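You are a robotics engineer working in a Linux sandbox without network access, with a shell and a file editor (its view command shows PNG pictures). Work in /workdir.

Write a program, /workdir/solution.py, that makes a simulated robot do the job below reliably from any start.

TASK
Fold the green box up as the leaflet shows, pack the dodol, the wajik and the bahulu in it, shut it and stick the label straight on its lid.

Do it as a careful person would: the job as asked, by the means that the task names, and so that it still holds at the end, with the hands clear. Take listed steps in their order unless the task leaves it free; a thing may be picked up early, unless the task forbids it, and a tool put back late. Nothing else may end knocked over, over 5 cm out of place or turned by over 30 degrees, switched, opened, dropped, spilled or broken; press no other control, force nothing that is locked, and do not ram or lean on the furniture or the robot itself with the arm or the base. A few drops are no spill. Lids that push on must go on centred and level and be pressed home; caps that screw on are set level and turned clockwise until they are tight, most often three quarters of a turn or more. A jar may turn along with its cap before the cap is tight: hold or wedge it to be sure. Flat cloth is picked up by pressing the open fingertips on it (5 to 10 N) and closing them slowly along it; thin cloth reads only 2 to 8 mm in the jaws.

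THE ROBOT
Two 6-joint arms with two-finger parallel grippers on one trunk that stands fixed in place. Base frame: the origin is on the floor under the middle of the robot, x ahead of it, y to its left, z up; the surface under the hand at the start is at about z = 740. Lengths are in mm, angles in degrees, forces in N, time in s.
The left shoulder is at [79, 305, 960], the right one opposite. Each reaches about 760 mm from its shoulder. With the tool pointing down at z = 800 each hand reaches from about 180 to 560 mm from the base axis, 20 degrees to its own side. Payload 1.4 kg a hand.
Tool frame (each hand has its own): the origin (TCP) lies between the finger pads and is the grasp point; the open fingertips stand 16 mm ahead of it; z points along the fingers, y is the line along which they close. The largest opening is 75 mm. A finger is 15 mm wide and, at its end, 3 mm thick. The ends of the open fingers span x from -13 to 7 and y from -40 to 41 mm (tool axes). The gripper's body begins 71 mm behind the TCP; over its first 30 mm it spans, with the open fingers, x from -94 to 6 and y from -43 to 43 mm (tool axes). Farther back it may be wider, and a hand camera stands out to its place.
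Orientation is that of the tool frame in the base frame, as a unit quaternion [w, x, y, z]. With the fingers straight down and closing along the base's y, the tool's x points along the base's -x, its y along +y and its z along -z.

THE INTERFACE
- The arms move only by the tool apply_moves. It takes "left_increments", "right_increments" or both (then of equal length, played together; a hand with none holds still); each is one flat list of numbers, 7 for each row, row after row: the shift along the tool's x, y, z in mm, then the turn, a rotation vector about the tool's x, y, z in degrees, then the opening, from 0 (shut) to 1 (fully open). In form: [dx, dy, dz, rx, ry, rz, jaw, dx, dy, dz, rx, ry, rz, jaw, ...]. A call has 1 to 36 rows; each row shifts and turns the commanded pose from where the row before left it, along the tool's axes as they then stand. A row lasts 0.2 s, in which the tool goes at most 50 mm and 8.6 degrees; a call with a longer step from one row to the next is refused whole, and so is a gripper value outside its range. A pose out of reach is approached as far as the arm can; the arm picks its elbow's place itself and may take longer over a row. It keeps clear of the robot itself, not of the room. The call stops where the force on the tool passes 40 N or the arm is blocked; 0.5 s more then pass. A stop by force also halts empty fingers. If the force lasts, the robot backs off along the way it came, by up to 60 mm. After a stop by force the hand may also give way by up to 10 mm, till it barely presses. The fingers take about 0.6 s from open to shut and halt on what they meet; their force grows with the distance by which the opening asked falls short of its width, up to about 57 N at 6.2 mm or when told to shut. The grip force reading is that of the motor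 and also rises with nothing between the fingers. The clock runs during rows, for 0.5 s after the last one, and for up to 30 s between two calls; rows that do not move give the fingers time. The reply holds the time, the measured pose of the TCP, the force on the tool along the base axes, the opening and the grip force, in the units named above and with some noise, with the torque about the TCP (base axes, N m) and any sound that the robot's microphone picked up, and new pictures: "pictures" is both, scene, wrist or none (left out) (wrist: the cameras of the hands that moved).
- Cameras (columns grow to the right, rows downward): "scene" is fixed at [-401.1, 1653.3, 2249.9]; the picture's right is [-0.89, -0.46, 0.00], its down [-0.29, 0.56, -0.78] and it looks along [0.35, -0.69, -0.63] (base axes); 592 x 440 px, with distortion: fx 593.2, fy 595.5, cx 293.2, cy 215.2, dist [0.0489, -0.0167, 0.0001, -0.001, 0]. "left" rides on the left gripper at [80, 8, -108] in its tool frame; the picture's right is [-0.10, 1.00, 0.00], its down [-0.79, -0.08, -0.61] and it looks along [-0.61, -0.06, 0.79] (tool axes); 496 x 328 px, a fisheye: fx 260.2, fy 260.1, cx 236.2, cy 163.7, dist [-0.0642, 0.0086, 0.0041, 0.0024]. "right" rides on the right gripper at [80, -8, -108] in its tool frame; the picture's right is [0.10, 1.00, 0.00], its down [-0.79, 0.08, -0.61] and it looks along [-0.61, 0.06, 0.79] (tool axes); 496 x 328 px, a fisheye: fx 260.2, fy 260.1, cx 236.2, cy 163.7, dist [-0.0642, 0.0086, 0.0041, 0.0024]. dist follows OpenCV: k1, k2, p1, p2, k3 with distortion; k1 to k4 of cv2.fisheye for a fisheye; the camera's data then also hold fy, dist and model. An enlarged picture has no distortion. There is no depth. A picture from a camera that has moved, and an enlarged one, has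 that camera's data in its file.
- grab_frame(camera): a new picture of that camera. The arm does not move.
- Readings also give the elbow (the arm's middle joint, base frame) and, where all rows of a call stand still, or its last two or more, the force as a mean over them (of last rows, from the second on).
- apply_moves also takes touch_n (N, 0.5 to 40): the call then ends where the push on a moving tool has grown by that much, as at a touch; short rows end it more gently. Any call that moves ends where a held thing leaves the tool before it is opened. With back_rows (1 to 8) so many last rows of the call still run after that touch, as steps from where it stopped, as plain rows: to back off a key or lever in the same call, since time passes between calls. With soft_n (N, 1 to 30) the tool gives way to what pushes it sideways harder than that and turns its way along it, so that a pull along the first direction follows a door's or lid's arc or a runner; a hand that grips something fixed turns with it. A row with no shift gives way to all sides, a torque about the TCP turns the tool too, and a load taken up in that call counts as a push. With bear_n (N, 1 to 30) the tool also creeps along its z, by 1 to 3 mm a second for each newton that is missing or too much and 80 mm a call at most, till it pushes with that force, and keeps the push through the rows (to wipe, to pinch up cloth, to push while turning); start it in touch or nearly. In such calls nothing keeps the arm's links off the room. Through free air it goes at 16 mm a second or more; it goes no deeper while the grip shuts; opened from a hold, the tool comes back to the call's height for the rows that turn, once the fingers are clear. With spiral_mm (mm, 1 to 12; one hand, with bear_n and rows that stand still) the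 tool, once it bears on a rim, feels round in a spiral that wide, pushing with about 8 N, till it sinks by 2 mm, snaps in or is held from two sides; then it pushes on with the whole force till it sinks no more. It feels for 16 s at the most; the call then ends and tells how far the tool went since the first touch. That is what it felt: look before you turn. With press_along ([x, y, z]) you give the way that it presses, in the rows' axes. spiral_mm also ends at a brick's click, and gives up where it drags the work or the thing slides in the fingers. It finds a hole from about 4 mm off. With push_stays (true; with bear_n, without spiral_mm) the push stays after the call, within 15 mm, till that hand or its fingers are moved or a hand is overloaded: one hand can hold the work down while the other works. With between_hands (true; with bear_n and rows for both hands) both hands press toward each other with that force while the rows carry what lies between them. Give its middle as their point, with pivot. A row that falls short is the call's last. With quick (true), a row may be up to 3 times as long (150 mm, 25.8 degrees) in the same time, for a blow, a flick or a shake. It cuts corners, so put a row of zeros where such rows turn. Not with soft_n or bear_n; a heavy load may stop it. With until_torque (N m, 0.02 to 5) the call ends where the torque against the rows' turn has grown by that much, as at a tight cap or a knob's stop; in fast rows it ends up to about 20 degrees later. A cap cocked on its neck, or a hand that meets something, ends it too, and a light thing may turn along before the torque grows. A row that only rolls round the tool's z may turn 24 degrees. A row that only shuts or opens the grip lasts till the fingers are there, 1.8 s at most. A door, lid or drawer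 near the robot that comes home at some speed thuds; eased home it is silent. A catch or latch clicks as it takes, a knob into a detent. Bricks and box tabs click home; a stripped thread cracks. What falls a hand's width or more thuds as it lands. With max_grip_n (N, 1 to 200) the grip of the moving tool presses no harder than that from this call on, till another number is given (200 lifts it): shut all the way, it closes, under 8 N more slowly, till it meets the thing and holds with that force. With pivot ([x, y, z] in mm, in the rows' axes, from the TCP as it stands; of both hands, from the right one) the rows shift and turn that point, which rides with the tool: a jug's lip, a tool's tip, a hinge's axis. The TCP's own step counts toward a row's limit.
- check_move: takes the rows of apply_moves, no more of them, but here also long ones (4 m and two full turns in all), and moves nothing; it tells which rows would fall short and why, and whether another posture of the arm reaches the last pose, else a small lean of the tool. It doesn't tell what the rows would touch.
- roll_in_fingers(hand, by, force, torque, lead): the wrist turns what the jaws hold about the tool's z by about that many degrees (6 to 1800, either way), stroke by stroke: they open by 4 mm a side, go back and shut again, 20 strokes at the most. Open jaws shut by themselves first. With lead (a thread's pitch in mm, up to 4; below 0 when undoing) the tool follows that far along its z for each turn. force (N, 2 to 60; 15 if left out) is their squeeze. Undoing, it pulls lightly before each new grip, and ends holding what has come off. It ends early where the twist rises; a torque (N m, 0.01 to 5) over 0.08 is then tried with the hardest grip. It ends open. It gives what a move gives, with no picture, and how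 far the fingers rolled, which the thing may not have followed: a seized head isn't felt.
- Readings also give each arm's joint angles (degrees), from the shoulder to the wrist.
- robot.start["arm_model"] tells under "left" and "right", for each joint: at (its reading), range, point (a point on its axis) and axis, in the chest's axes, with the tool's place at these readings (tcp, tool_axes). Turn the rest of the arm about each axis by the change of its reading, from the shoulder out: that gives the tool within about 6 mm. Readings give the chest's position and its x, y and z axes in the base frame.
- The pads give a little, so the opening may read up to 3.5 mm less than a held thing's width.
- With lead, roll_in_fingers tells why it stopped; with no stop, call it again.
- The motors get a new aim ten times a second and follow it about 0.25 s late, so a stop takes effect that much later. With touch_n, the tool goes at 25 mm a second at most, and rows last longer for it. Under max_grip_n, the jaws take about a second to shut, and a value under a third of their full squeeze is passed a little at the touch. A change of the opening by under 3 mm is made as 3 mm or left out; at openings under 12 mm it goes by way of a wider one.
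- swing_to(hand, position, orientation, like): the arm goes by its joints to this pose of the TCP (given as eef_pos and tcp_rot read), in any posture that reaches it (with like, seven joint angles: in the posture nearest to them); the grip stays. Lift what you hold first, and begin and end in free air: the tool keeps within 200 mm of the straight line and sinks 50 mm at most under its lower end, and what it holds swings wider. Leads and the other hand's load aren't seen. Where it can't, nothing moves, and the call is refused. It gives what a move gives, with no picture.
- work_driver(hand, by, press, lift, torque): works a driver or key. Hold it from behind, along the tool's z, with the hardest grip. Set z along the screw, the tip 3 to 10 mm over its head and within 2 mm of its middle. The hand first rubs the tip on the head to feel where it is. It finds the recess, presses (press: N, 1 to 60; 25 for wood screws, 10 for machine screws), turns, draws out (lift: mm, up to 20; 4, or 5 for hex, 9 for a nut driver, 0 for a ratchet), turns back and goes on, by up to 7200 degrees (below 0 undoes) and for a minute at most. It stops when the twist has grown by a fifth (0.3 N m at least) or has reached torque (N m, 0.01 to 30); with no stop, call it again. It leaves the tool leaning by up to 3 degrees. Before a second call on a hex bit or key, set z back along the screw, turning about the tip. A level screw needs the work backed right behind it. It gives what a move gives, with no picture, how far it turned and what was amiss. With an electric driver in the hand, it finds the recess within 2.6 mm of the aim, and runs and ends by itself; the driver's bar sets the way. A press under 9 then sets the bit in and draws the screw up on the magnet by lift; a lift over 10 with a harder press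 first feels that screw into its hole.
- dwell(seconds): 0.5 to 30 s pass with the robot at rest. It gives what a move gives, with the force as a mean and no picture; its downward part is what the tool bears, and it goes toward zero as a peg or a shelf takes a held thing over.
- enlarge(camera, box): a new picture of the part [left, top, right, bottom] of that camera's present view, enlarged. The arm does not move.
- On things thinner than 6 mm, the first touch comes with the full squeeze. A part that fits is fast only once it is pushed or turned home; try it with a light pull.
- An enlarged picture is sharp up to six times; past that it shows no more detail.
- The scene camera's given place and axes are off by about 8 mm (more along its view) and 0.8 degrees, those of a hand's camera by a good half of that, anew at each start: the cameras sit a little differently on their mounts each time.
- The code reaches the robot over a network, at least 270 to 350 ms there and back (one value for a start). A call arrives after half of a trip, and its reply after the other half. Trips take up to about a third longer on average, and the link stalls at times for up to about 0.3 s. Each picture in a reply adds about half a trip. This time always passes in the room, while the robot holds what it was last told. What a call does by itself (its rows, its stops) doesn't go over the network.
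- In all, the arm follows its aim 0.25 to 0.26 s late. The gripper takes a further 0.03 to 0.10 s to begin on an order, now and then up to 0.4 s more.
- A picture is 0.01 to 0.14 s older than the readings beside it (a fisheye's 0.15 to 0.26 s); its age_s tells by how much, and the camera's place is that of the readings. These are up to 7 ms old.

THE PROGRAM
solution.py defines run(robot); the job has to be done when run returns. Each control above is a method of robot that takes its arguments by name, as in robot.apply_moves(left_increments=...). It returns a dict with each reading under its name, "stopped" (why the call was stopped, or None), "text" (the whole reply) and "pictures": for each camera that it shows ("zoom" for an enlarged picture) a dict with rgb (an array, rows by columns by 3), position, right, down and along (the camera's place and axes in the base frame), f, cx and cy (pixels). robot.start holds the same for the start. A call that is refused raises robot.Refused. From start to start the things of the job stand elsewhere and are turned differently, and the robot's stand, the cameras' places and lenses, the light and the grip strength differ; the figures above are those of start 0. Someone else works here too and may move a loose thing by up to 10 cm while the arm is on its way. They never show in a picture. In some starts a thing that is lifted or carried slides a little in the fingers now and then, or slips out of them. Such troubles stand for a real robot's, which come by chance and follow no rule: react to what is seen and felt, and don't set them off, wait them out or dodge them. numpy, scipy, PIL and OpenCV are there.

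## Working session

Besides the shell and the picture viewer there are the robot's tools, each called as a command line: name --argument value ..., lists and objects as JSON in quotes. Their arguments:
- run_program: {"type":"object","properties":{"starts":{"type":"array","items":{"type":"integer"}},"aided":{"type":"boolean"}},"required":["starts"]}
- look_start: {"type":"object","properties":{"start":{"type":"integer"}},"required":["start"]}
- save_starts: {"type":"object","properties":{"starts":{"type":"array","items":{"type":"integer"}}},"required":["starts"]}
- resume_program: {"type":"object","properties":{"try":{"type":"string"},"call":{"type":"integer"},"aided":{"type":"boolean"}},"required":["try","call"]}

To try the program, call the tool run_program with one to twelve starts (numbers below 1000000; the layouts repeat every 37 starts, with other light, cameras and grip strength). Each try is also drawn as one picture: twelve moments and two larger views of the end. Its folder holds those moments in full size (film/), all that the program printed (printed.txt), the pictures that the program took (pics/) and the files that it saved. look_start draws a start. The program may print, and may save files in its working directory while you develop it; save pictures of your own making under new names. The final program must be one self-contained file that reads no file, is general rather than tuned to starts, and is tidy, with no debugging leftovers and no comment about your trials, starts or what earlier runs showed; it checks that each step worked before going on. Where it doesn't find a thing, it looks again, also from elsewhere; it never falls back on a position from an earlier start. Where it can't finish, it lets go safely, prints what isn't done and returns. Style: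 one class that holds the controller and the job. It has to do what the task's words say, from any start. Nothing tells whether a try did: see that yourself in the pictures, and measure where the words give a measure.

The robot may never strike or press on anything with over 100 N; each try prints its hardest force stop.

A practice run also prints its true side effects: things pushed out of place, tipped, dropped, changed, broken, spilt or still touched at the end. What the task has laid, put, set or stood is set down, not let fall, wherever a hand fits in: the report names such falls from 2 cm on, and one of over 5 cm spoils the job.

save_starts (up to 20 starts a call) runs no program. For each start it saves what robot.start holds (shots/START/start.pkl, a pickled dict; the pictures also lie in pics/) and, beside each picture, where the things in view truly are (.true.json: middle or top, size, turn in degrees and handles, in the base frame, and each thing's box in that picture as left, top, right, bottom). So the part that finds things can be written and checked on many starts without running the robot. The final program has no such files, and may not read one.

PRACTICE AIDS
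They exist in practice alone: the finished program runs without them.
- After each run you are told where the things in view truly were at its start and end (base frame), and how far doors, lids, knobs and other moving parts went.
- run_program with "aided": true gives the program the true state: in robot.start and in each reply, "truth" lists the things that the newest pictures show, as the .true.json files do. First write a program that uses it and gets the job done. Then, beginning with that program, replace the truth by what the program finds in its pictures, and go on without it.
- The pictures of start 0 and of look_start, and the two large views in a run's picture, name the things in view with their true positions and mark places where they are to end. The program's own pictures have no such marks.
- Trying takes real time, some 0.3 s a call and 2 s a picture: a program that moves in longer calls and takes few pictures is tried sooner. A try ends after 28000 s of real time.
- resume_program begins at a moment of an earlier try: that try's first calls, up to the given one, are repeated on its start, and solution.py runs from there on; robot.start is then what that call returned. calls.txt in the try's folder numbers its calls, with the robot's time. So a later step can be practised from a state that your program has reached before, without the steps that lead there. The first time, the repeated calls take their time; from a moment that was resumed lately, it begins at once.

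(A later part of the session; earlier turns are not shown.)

```bash
cd /workdir; python3 - <<'E'
import pickle,glob,re
for f in sorted(glob.glob('runs/026_*')):
    t=open(f+'/out.txt').read(); V=pickle.load(open(f+'/log.pkl','rb'))['views']
    g=lambda v,k:v['truth'].get('green box '+k,{}).get('now')
    for b in re.split(r'(?m)^(?==== )',t)[1:]:
        if not b.startswith('=== lid back'): continue
        m=re.search(r'\[(\d+)\] lift.*? tf=(\S+)',b)
        if not m: continue
        n=int(m[1]); a=[v for v in V if v['n']<n][-1]; z=[v for v in V if v['n']>n][:1]
        lv=re.search(r'\] leave.*? tf=(\S+)',b); bw=re.search(r'\] lift.*? bw=(\S+)',b)
        if z: print(f[14:],'tuck',g(a,'tuck flap'),'min',m[2],'after',g(z[0],'tuck flap'),'LEAVE'*bool(lv),'| back',g(a,'back wall'),bw and bw[1],g(z[0],'back wall'),'lid',g(z[0],'lid'))
E
sed -n 1,140p src/20_vision.py | grep -n "def \|angles" | head -40; grep -n "def inspect" -A62 src/20_vision.py
```

```text
13 tuck 82.2 min 39.4 after 58.1 LEAVE | back 0.1 57.4 13.4 lid -1.8
13 tuck 85.3 min 27.0 after 46.1 LEAVE | back 11.1 60.1 9.1 lid -1.9
13 tuck 77.4 min 32.8 after 66.8  | back 9.1 56.1 8.5 lid -1.0
19 tuck 82.6 min 25.7 after 62.5  | back -0.1 59.3 8.9 lid -1.1
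19 tuck 82.5 min 27.8 after 62.8  | back 8.7 58.6 10.2 lid -1.0
2 tuck 83.2 min 47.5 after 83.8  | back 0.0 None 19.6 lid 0.3
2 tuck 82.4 min 52.4 after 86.3  | back 17.4 None 14.8 lid 0.1
2 tuck 83.1 min 35.3 after 75.3  | back 15.0 62.6 11.6 lid -0.4
2 tuck 73.1 min 35.3 after 57.2 LEAVE | back 15.2 62.2 12.8 lid -1.9
22 tuck 82.6 min 48.2 after 85.1  | back -0.0 None 19.3 lid 0.4
22 tuck 83.3 min 41.9 after 62.2 LEAVE | back 18.2 58.7 13.7 lid -1.8
22 tuck 80.9 min 30.3 after 68.0  | back 11.8 None 11.8 lid -0.6
22 tuck 67.4 min 52.3 after 86.0  | back 26.2 None 26.2 lid 0.6
23 tuck 83.9 min 34.9 after 71.5  | back -0.8 56.0 9.8 lid 4.4
23 tuck 71.0 min 34.3 after 71.3  | back 9.8 None 7.9 lid 3.4
23 tuck 71.0 min 31.6 after 71.6  | back 9.8 None 10.8 lid 4.0
23 tuck 70.0 min 20.1 after 57.9 LEAVE | back 10.8 58.9 6.7 lid 2.7
25 tuck 82.5 min 23.5 after 53.6 LEAVE | back 0.0 61.4 10.5 lid -1.3
25 tuck 81.3 min 25.7 after 49.3 LEAVE | back 11.3 61.2 10.1 lid -1.4
25 tuck 63.0 min 24.4 after 62.0  | back 13.6 62.1 8.8 lid -1.2
4 tuck 83.1 min 38.0 after 59.6 LEAVE | back -0.0 59.0 10.0 lid -1.8
4 tuck 77.5 min 21.7 after 65.2  | back 7.8 72.7 25.4 lid -1.3
5 tuck 81.4 min 27.6 after 45.2 LEAVE | back -0.0 58.3 8.3 lid -1.7
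5 tuck 81.0 min 32.2 after 62.9  | back 10.0 57.9 12.1 lid -0.9
5 tuck 86.1 min 25.3 after 45.9 LEAVE | back 10.6 55.1 12.6 lid -1.3
5 tuck 45.9 min 32.0 after 63.7  | back 12.6 57.2 10.9 lid -1.2
8 tuck 83.3 min 36.3 after 74.2  | back -0.0 59.7 60.3 lid -1.1
8 tuck 74.2 min 31.9 after 70.6  | back 11.6 None 11.6 lid -1.5
8 tuck 70.6 min 19.7 after 58.0  | back 17.8 66.1 16.4 lid -1.3
9 tuck 86.1 min 44.1 after 76.7  | back -0.0 54.3 10.6 lid -0.7
4:    def build_blank(self):
42:    def folded(self, angles=None):
43:        """Each panel's motion from the flat blank to its place at these crease angles."""
44:        angles = {**self.angles, **(angles or {})}
47:            poses[name] = poses[panel.parent] @ swing(panel.hinge, panel.axis, angles[name])
51:    def box(self):
54:    def hidden(self, eye, points, poses, balls):
70:    def edge_points(self, eye, angles):
72:        poses = np.array(list(self.folded(angles).values()))
77:        fold = np.array([{**self.angles, **angles}[name] for name in self.panels])[e.crease]
86:    def shoot(self, h):
93:    def prepare(self, h, camera):
105:    def eye(self, view, learnt=None):
111:    def find_edges(self, view, eye, angles, reach):
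113:        points, outward, up, usable, poses = self.edge_points(eye[:3, 3], angles)
137:    def fit_box(self, view, eye, guess, spread, reaches):
354:    def inspect(self, h, after, disturbed=(), mishaps=()):
355-        """Finds out how the creases stand that a step should have brought to these angles."""
356-        after = {name: angle for name, angle in after.items() if name in self.panels}
357-        before = {name: self.angles[name] for name in after}
358-        guesses = [{name: before[name] + (after[name] - before[name]) * t for name in after} for t in (1, 0, 0.55, 1.25)]
359-        guesses[2:] = mishaps or guesses[2:]
360-        self.angles.update(after)
361-        self.unsure.update({name: max(self.unsure[name], 2.5) for name in self.unsure if abs(self.angles[name]) > 8})
362-        names = [name for name in after if "top" not in name]
363-        self.unsure.update({**dict.fromkeys(disturbed, 7.0), **dict.fromkeys(after, 3.0), **dict.fromkeys(names, 12.0)})
364-        middle = np.mean([carry(self.folded()[name], [*self.panels[name].outline.mean(0), 0]) for name in ["floor", *names]], 0)
365-        for attempt in range(6):
366-            hand = h if attempt % 3 < 2 else OTHER[h]
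367-            if attempt or self.insight(hand, self.arms[hand].goal, names) < 0.7:
368-                goals, far = self.vantages(hand, carry(self.box, middle))
369-                near = np.argsort(far + (far < 35 * bool(attempt)) * 500)[:30]
370-                if not len(near):
371-                    continue
372-                best = max(near, key=lambda k: self.insight(hand, goals[k], names) - far[k] / 400 + self.random.uniform(0, 0.1))
373-                with suppress(Snag):
374-                    self.reach(hand, goals[best], OPEN)
375-            fit = self.look(hand, guesses=guesses if after else ({},))
376-            if fit and all(fit.doubt[name] < 4 + 5 * ("inner" in name) and fit.seen[name].sum() >= 0.4 * len(fit.seen[name]) for name in names):
377-                return True
378-            self.unsure.update(dict.fromkeys(names, 12.0))
379-        return False
380-
381-    def calibrate(self, h, count):
382-        """Looks at the flat blank from postures that differ widely. Returns the views."""
383-        a, n, views = self.arms[h], 3000, []
384-        tips = np.c_[self.random.uniform(220, 470, n), self.box[1, 3] + self.random.uniform(-240, 240, n),
385-                     TABLE + self.random.uniform(95, 190, n)]
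386-        goals = pose(spin(np.c_[self.random.uniform(-42, 42, (n, 2)), np.zeros(n)], 1.0)
387-                     @ spin(Z, self.random.uniform(-180, 180, n)) @ spin(Y, 180.0), tips)
388-        q, spare = self.motor_angles(h, goals)
389-        goals, q = goals[spare > 8], q[spare > 8]
390-        local = carry(inv(goals @ a.mount) @ self.box, self.edges.points[::6])
391-        pixels = project(self.robot.start["pictures"][h], local)
392-        good = (((pixels > 10) & (pixels < (485, 230))).all(-1) & (local[..., 2] > 0)).mean(-1) > 0.55
393-        body = self.body(h, q[good], OPEN)
394-        good[good] = np.minimum(self.room(body), self.apart(body, self.stance(OTHER[h]))) > 25
395-        goals, q = goals[good], q[good] * (2, 2, 1.5, 1, 1, 0.5)
396-        chosen = [norm(q - q.mean(0)).argmax()]
397-        while len(chosen) < min(count, len(q)):
398-            chosen.append(norm(q[:, None] - q[chosen]).min(1).argmax())
399-        while chosen:
400-            nearest = min(chosen, key=lambda k: norm(q[k] - a.q * (2, 2, 1.5, 1, 1, 0.5)))
401-            chosen.remove(nearest)
402-            with suppress(Snag):
403-                self.travel(h, goals[nearest], OPEN)
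404-                views.append(self.shoot(h))
405-                self.look(h, views[-1])
406-        return views
407-
408-    def spot_box(self, view):
409-        """Poses at which the box, as it is folded, covers the green of a view."""
410-        red, green, blue = np.moveaxis(view.rgb, -1, 0)
411-        evidence = np.where((green > 1.25 * red + 4) & (green > 1.08 * blue + 3), 1.0, -1.0) * view.free
412-        grid = np.stack(choices(np.arange(-225, 230, 25.0), np.arange(-105, 280, 25.0), [HALF_CARD]), -1)
413-        points = np.vstack([carry(fold, grid[(grid[:, :2] @ panel.normals.T < panel.limits).all(1)])
414-                            for panel, fold in zip(self.panels.values(), self.folded().values())])
415-        known = len(self.looks) > 8
416-        middle, spread = (self.box_places[-1], np.array([130, 130, 35])) if known else ((380, 0, 0), np.array([250, 330, 180]))
```

```bash
cd /workdir; cat ed.py; sed -n 1,53p src/20_vision.py; sed -n 1,30p src/10_arm.py; cat sim/s1.py sim/lg.sh sim/go.py | head -70
```

```text
def edit(f,*pairs):
    f='/workdir/'+(f if '/' in f else 'src/'+f); s=open(f).read()
    for a,b in pairs:
        if isinstance(a,tuple):
            i=s.index(a[0]); j=s.index(a[1],i) if a[1] else len(s); s=s[:i]+b+s[j:]
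        else:
            assert a in s,(f,a); s=s.replace(a,b)
    open(f,'w').write(s)

    # ---------------------------------------------------------------- the box's shape

    def build_blank(self):
        """The panels, and points along their cut edges and creases."""
        table = dict(MIDDLE_PANELS)
        for h in HANDS:
            for name, (parent, crease, outline) in SIDE_PANELS.items():
                table[f"{h} {name}"] = (f"{h} {parent}" if parent in SIDE_PANELS else parent, -SIDE[h] * X, crease,
                                        (np.array(outline) * (-SIDE[h], 1))[::-SIDE[h]])
        floor = np.array([(-1, -1), (1, -1), (1, 1), (-1, 1)]) * (FLOOR_X, FLOOR_Y)
        self.panels = {"floor": SimpleNamespace(parent=None, outline=floor, line=["floor"])}
        for name, (parent, way, crease, outline) in table.items():
            self.panels[name] = SimpleNamespace(
                parent=parent, way=way, hinge=way * crease + Z * HALF_CARD, axis=np.cross(way, Z),
                outline=np.array(outline, float), line=self.panels[parent].line + [name])
        names = list(self.panels)
        lines = [("floor", "floor", (np.array(SLOT) * (sx, sy))[::sx * sy]) for sx in (1, -1) for sy in (1, -1)]
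        for name, panel in self.panels.items():
            hull = cv2.convexHull(panel.outline.astype(np.float32))[:, 0]
            panel.normals = unit(np.roll(hull, -1, 0) - hull) @ [[0, -1], [1, 0]]
            panel.limits = dot(panel.normals, hull)
            panel.length = norm(panel.outline[0] - panel.outline[-1])
            if panel.parent:
                lines += [(name, name, panel.outline[[-1, 0]]), (panel.parent, name, panel.outline[[0, -1]])]
            if panel.parent and name not in ("back", "lid"):
                lines.append((name, "floor", panel.outline))
        rows = []
        for name, crease, line in lines:
            points, ways = dotted(line, 5.0)
            for point, way in zip(points, ways):
                inside = [p for p in self.panels.values() if p.parent == name and crease == "floor"
                          and abs(point @ p.way[:2] - p.hinge @ p.way) < 2.5]
                if not inside or name == "floor":
                    rows.append((*point, way[1], -way[0], names.index(name), names.index(crease)))
        rows = np.array(rows)
        self.edges = SimpleNamespace(points=np.c_[rows[:, :2], np.full(len(rows), HALF_CARD)],
                                     normals=np.c_[rows[:, 2:4], np.zeros(len(rows))],
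                                     panel=rows[:, 4].astype(int), crease=rows[:, 5].astype(int))
        self.moved_by = np.array([[other in panel.line[1:] for other in names] for panel in self.panels.values()])

    def folded(self, angles=None):
        """Each panel's motion from the flat blank to its place at these crease angles."""
        angles = {**self.angles, **(angles or {})}
        poses = {"floor": np.eye(4)}
        for name, panel in list(self.panels.items())[1:]:
            poses[name] = poses[panel.parent] @ swing(panel.hinge, panel.axis, angles[name])
        return poses

    @property
    def box(self):
        return planar(*self.box_places[-1])


    def __init__(self, robot):
        self.robot = robot
        self.reply = robot.start
        self.arms = {h: self.read_arm(h) for h in HANDS}
        self.build_blank()
        self.build_gripper()
        self.angles = dict.fromkeys(self.panels, 0.0)
        self.unsure = dict.fromkeys(list(self.panels)[1:], 0.2)
        self.box_places = []
        self.touched = True
        self.looks = []
        self.obstacles = {}
        self.things = {}
        self.packed = {}
        self.failures = {}
        self.table_edge = 0.0
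        self.random = np.random.default_rng(0)
        for h in HANDS:
            self.resync(h)

    # ---------------------------------------------------------------- kinematics

    def read_arm(self, h):
        model = self.robot.start["arm_model"][h]
        used = [0, 1, 3, 4, 5, 6]
        chest = np.array(self.robot.start["chest position"]).round(-1)
        a = SimpleNamespace(at=np.array(model["at"])[used], range=np.array(model["range"])[used],
                            points=np.array(model["point"])[used] + chest,
                            axes=unit(np.array(model["axis"])[used]))
from tr import *
p, r = fresh(9, dict(pre7, lid=-66), eval(sys.argv[1]))
for i, k in enumerate(prog.SWEETS):
    a = r.m.jnt_qposadr[r.m.body(k).jntadr[0]]; P = inv(p.offset) @ p.box @ planar((i - 1) * 54, 3, 0, 12.3); r.d.qpos[a:a + 3] = P[:3, 3] / 1e3; r.d.qpos[a + 3:a + 7] = Rotation.from_matrix(P[:3, :3]).as_quat()[[3, 0, 1, 2]]; p.note(k, p.box @ planar((i - 1) * 54, 3, 0, 0))
for i in range(5):
    try:
        if p.shut_lid(): break
    except Exception: print(traceback.format_exc()[-200:])
    print({k: (round(p.angles[k]), round(p.now(k))) for k in ('lid', 'tuck', 'left wing', 'right wing')})
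keep(r)
sed -E 's/ (fw|bw|l[fboiw][a-z]{0,2}|r[a-z]{1,3}|llw)=(88|89|90|87|86|91)\.[0-9]//g' /workdir/sim/out/run_start9_$1/out.txt | grep -v '  look' | cut -c1-210 | tail -${2:-24}
"""go.py start [checkpoint [state place [steps]]]: runs solution.py on my stand-in, in sim/out/run_startN (TAG=x: run_startN_x)"""
import sys, os, time
os.environ['OPENBLAS_NUM_THREADS'] = '1'; sys.path.insert(0, '/workdir/sim'); import sim, pickle, traceback
from sim import *
n = int(sys.argv[1]); src = open('/workdir/solution.py').read(); base = f'/workdir/sim/out/run_start{n}'
d = base + ('_' + os.environ['TAG'] if 'TAG' in os.environ else ''); os.makedirs(d, exist_ok=True); os.chdir(d); open('prog.py', 'w').write(src); sys.path.insert(0, d)
t = time.time(); import prog
pre = dict(inner=33, top=20); pre2 = dict(pre, wing=88, tuck=86); pre3 = dict(pre2, front=84); pre4 = dict(pre3, back=84, lid=-60); pre5 = dict(pre4, front=84); pre6 = dict(pre5, front_ear=80, back_ear=80)
pre7 = dict(pre6, outer=90, top=90, inner=90, front=88, back=88, front_ear=90, back_ear=90)
if len(sys.argv) > 2:
    k = int(sys.argv[2]); f = f'ck{k}.pkl'; state, r, calls = pickle.load(open(f if k and os.path.exists(f) else base + '/' + f, 'rb')); p = prog.Dev(r); p.__dict__.update({a: b for a, b in state.items() if a not in ('robot', 'panels', 'edges', 'hand', 'fingers', 'radii', 'rim')}); p.robot.n = calls
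    if len(sys.argv) > 3:
        for name, v in eval(sys.argv[3]).items():
            name = name.replace('_', ' ')
            for m in [name] if name in p.angles else ['left ' + name, 'right ' + name]: p.angles[m] = v; i = r.cn.index(m); r.d.qpos[r.ca[i]] = np.radians(v); r.rest[i] = v; p.unsure[m] = 3.
        for h in HANDS: p.park(h)
        P = planar(*eval(sys.argv[4]), 740.05); a = r.m.jnt_qposadr[r.m.body('floor').jntadr[0]]; r.d.qpos[a:a + 3] = P[:3, 3] / 1e3; r.d.qpos[a + 3:a + 7] = Rotation.from_matrix(P[:3, :3]).as_quat()[[3, 0, 1, 2]]
        r.d.qvel[:] = 0; mj.mj_forward(r.m, r.d); r.idle(1); p.box_places.append(np.array(eval(sys.argv[4]), float)); p.touched = True; p.adjust(); p.wait(.5); p.inspect('left', {})
        if len(sys.argv) > 5: prog.STEPS = int(sys.argv[5]) + vars(p).get("k", 0)
else: r = sim.Robot(n)
r.film = True; r.log = prog.OUT
try: prog.experiment(p, k or .1) if len(sys.argv) > 2 else prog.run(r)
except Exception: prog.say(traceback.format_exc())
finally: pickle.dump(r.frames, open('frames.pkl', 'wb')); print(n, 'robot', round(r.d.time), 's; real', round(time.time() - t), 's; calls', r.calls)
```

```bash
cd /workdir; ls; wc -l src/*.py; cat src/01_const.py
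```

```text
an1.py
an10.py
an11.py
an12.py
an2.py
an20.py
an3.py
an4.py
an5.py
an6.py
an7.py
an8.py
an9.py
an9.txt
blk.py
cal9.pkl
ck.sh
diag.py
dr.sh
dry.py
e1.py
e10.py
e11.py
e2.py
e3.py
e4.py
e5.py
e6.py
e7.py
e8.py
e9.py
ed.py
ex
lay.py
lib0.py
lib1.py
m1.py
m2.py
m3.py
m4.py
m5.py
m6.py
m6b.py
m7.py
m8.py
many.sh
maps.py
maps2.py
mk.sh
mont.py
pics
runs
sh.sh
shots
sim
sm.sh
smoke.py
solution.py
src
src_old026
st.sh
start0
stat.py
t1.py
t2.py
t3.py
t4.py
t5.py
t6.py
t7.py
t8.py
v
vis0.py
vw.py
   157 src/00_head.py
   107 src/01_const.py
   232 src/10_arm.py
   154 src/15_room.py
   429 src/20_vision.py
   171 src/25_things.py
   281 src/30_plan.py
   397 src/40_fold.py
   361 src/50_pack.py
    61 src/60_work.py
     4 src/99_run.py
  2354 total


# The blank, lying flat. Each panel: its parent, the way in which it extends from its crease,
# the crease's distance from the middle along that way, and its outline from crease end to crease end.
HALF_CARD = 1.5
FLOOR_X, FLOOR_Y, WALL = 98.3, 54.1, 63.1
EAR = [(95, 57), (143, 58), (147, 62), (147, 100), (122, 114), (95, 115.2)]
MIDDLE_PANELS = {
    "front": ("floor", -Y, 54.1, [(-97, -54.1), (-97, -117.3), (-11, -117.3), (-7.5, -109.5), (0, -106.5),
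                                  (7.5, -109.5), (11, -117.3), (97, -117.3), (97, -54.1)]),
    "back": ("floor", Y, 54.1, [(97, 54.1), (97, 117.2), (-97, 117.2), (-97, 54.1)]),
    "lid": ("back", Y, 117.2, [(88, 117.2), (88, 221.8), (-88, 221.8), (-88, 117.2)]),
    "tuck": ("lid", Y, 221.8, [(83.5, 221.8), (83.5, 262), (81, 271), (75, 277), (67, 280), (-67, 280),
                               (-75, 277), (-81, 271), (-83.5, 262), (-83.5, 221.8)]),
}
SIDE_PANELS = {
    "front ear": ("front", 95, [(x, -y) for x, y in EAR[::-1]]),
    "back ear": ("back", 95, EAR),
    "outer": ("floor", 98.3, [(98.3, -55.5), (161.3, -55.5), (161.3, 55.5), (98.3, 55.5)]),
    "top": ("outer", 161.3, [(161.3, -53.5), (168.1, -53.5), (168.1, 53.5), (161.3, 53.5)]),
    "inner": ("top", 168.1, [(168.1, -51.5), (232, -49), (232, 49), (168.1, 51.5)]),
    "wing": ("lid", 87, [(87, 118), (100, 123), (115, 132), (130, 146), (143.5, 165), (143.5, 197), (87, 216.8)]),
}
SLOT = [(89, 17), (89, 39.5), (94, 39.5), (94, 17), (89, 17)]

# The sweets in the order of packing, with the hues of their wrappers (0 is red, 1 yellow), and the things' sizes.
SWEETS = {"dodol": (0.15, 0.55), "wajik": (0.55, 1.0), "bahulu": (-0.3, 0.15)}
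SWEET, FEEDER, LABEL = np.array([46.0, 85, 18]), np.array([118.0, 120, 75]), np.array([60.0, 80])

# The left gripper's outline as its camera sees it when it is open, from the fingertips.
GRIPPER_OUTLINE = [
    [(6.5, -62, -75), (7.4, -61.1, -71.3), (7.4, -55.1, -56.6), (7.1, -47.6, -38), (6.7, -44.4, -28.9),
     (6, -40.2, -1.3), (6, -37.5, -1.3), (-7.3, -37.5, -1.6), (-37.1, -37.5, -44.1), (-48.4, -37.5, -60.8)],
    [(-36.4, 37.5, -47.6), (-8.8, 37.5, -3.4), (6, 37.5, -1.3), (6, 40.2, -1.3), (7.2, 44.4, -29.9),
     (7.6, 49.8, -44), (7.1, 59.8, -67), (6.4, 60.6, -80.6)],
    [(2.3, -17.9, -88.6), (2.3, -1, -88.6)],
    [(8.4, 3.1, -81.7), (8.5, 21, -81.7)],
]

# For each joint: how far its motor and its gear give (degrees per N m), and its dead band from friction.
SOFTNESS = 1 / np.radians([80, 80, 80, 10, 10, 10])
GIVE = np.array([0.1, 0.03, 0.04, 0.25, 0.55, 0.4])
DEAD_BAND = np.array([0.22, 0.9, 0.62, 0.63, 0.48, 0.5])
# What is learnt about an arm: joint offsets, pose of its base, pose of its camera, give under load.
ARM_MEAN = np.r_[np.zeros(18), 0, 0, -0.1, 0.6, 0.9, 0]
ARM_SPREAD = np.r_[np.full(6, 3.0), 1, 1, 1, 15, 15, 8, 0.4, 0.4, 0.4, 4, 4, 6, 0.01, 0.2, 0.3, 0.5, 0.5, 0.5]
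LOOK_NOISE = np.r_[np.full(3, 0.15), np.full(3, 0.7)]
PLATE = (np.array([-150, -600, 801]), np.array([151, 600, 864]))

# A crease: its stiffness (N mm per degree and mm of length), the share of a bend that stays, the bend
# that springs back whole, and the time in which that part sets too while the bend is held.
CREASE, SET_SHARE, YIELD, CREEP = 0.013, 0.6, 15.0, 10.0
# Flaps that are lifted off the table: their length, and where along the crease they can be taken.
FLAPS = {"front": (63.2, (-72, -45, 45, 72)), "tuck": (58.2, (-48, 0, 48)),
         **{f"{h} inner": (60.0, (0,)) for h in HANDS}, **{f"{h} wing": (56.5, (181 * SIDE[h],)) for h in HANDS}}
HOLD, LEVER_PRESS, PINCH_PRESS, SWEET_GRIP, TWIST = 15.0, 19.0, 3.8, 4.0, 450.0
FLAP_TIME, WALL_TIME = 12, 18
# Grips on a sweet: how far the hand leans along it, and how far from its middle it is taken.
GRIP_LEANS, GRIP_OFFSETS = (0, 14, -14, 28, -28, 42, -42, 55, -55), (0, 13, -13, 26, -26)
# How far from the label's middle the fingertips hold it and how far it follows them as they leave; the middle of the shut lid's top.
LABEL_GRIP, LABEL_DRAG, LID = 23.0, 3.0, np.array([0, 1.8, WALL + 2 * HALF_CARD])


class Snag(Exception):
    """A step that did not go as planned."""


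def to(goal=None, **more):
    """A waypoint: goal (pose of the fingertips), force, at (where it acts), jaw, step, rows, angles (of the box)."""
    return dict(more, goal=goal)


def aimed(along, x):
    """The turn of a hand with its fingers along a way and its camera toward x."""
    along = unit(along)
    x = unit(x - along * dot(along, np.asarray(x, float))[..., None])
    return np.stack(np.broadcast_arrays(x, np.cross(along, x), along), -1)


def placed(turn, place, at=(0, 0, 0)):
    """The pose with this turn that puts the hand's point `at` on a place."""
    return pose(turn, place) @ shift(-np.asarray(at, float))


def choices(*lists):
    """All the combinations of some values, as one array for each list."""
    return [v.ravel() for v in np.meshgrid(*(np.asarray(v) for v in lists), indexing="ij")]


def uprights(tilts=(14, 28)):
    """Turns of a hand that points more or less down, and their tilts."""
    tilt, way, roll = choices((0, *tilts), range(0, 360, 45), range(0, 360, 45))
    tilt, way, roll = (v[(tilt > 0) | (way == 0)] for v in (tilt, way, roll))
    return spin(np.c_[cos(way), sin(way), 0 * way], tilt) @ spin(Z, roll) @ spin(Y, 180), tilt


def block(place, size):
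    return place, size * (-0.5, -0.5, 0), size * (0.5, 0.5, 1)


def box_distance(points, low, high):
    gap = np.maximum(low - points, points - high)
    return norm(np.maximum(gap, 0)) + np.minimum(gap.max(-1), 0)


class Packer:
    """The controller of the two arms, and the job."""
```

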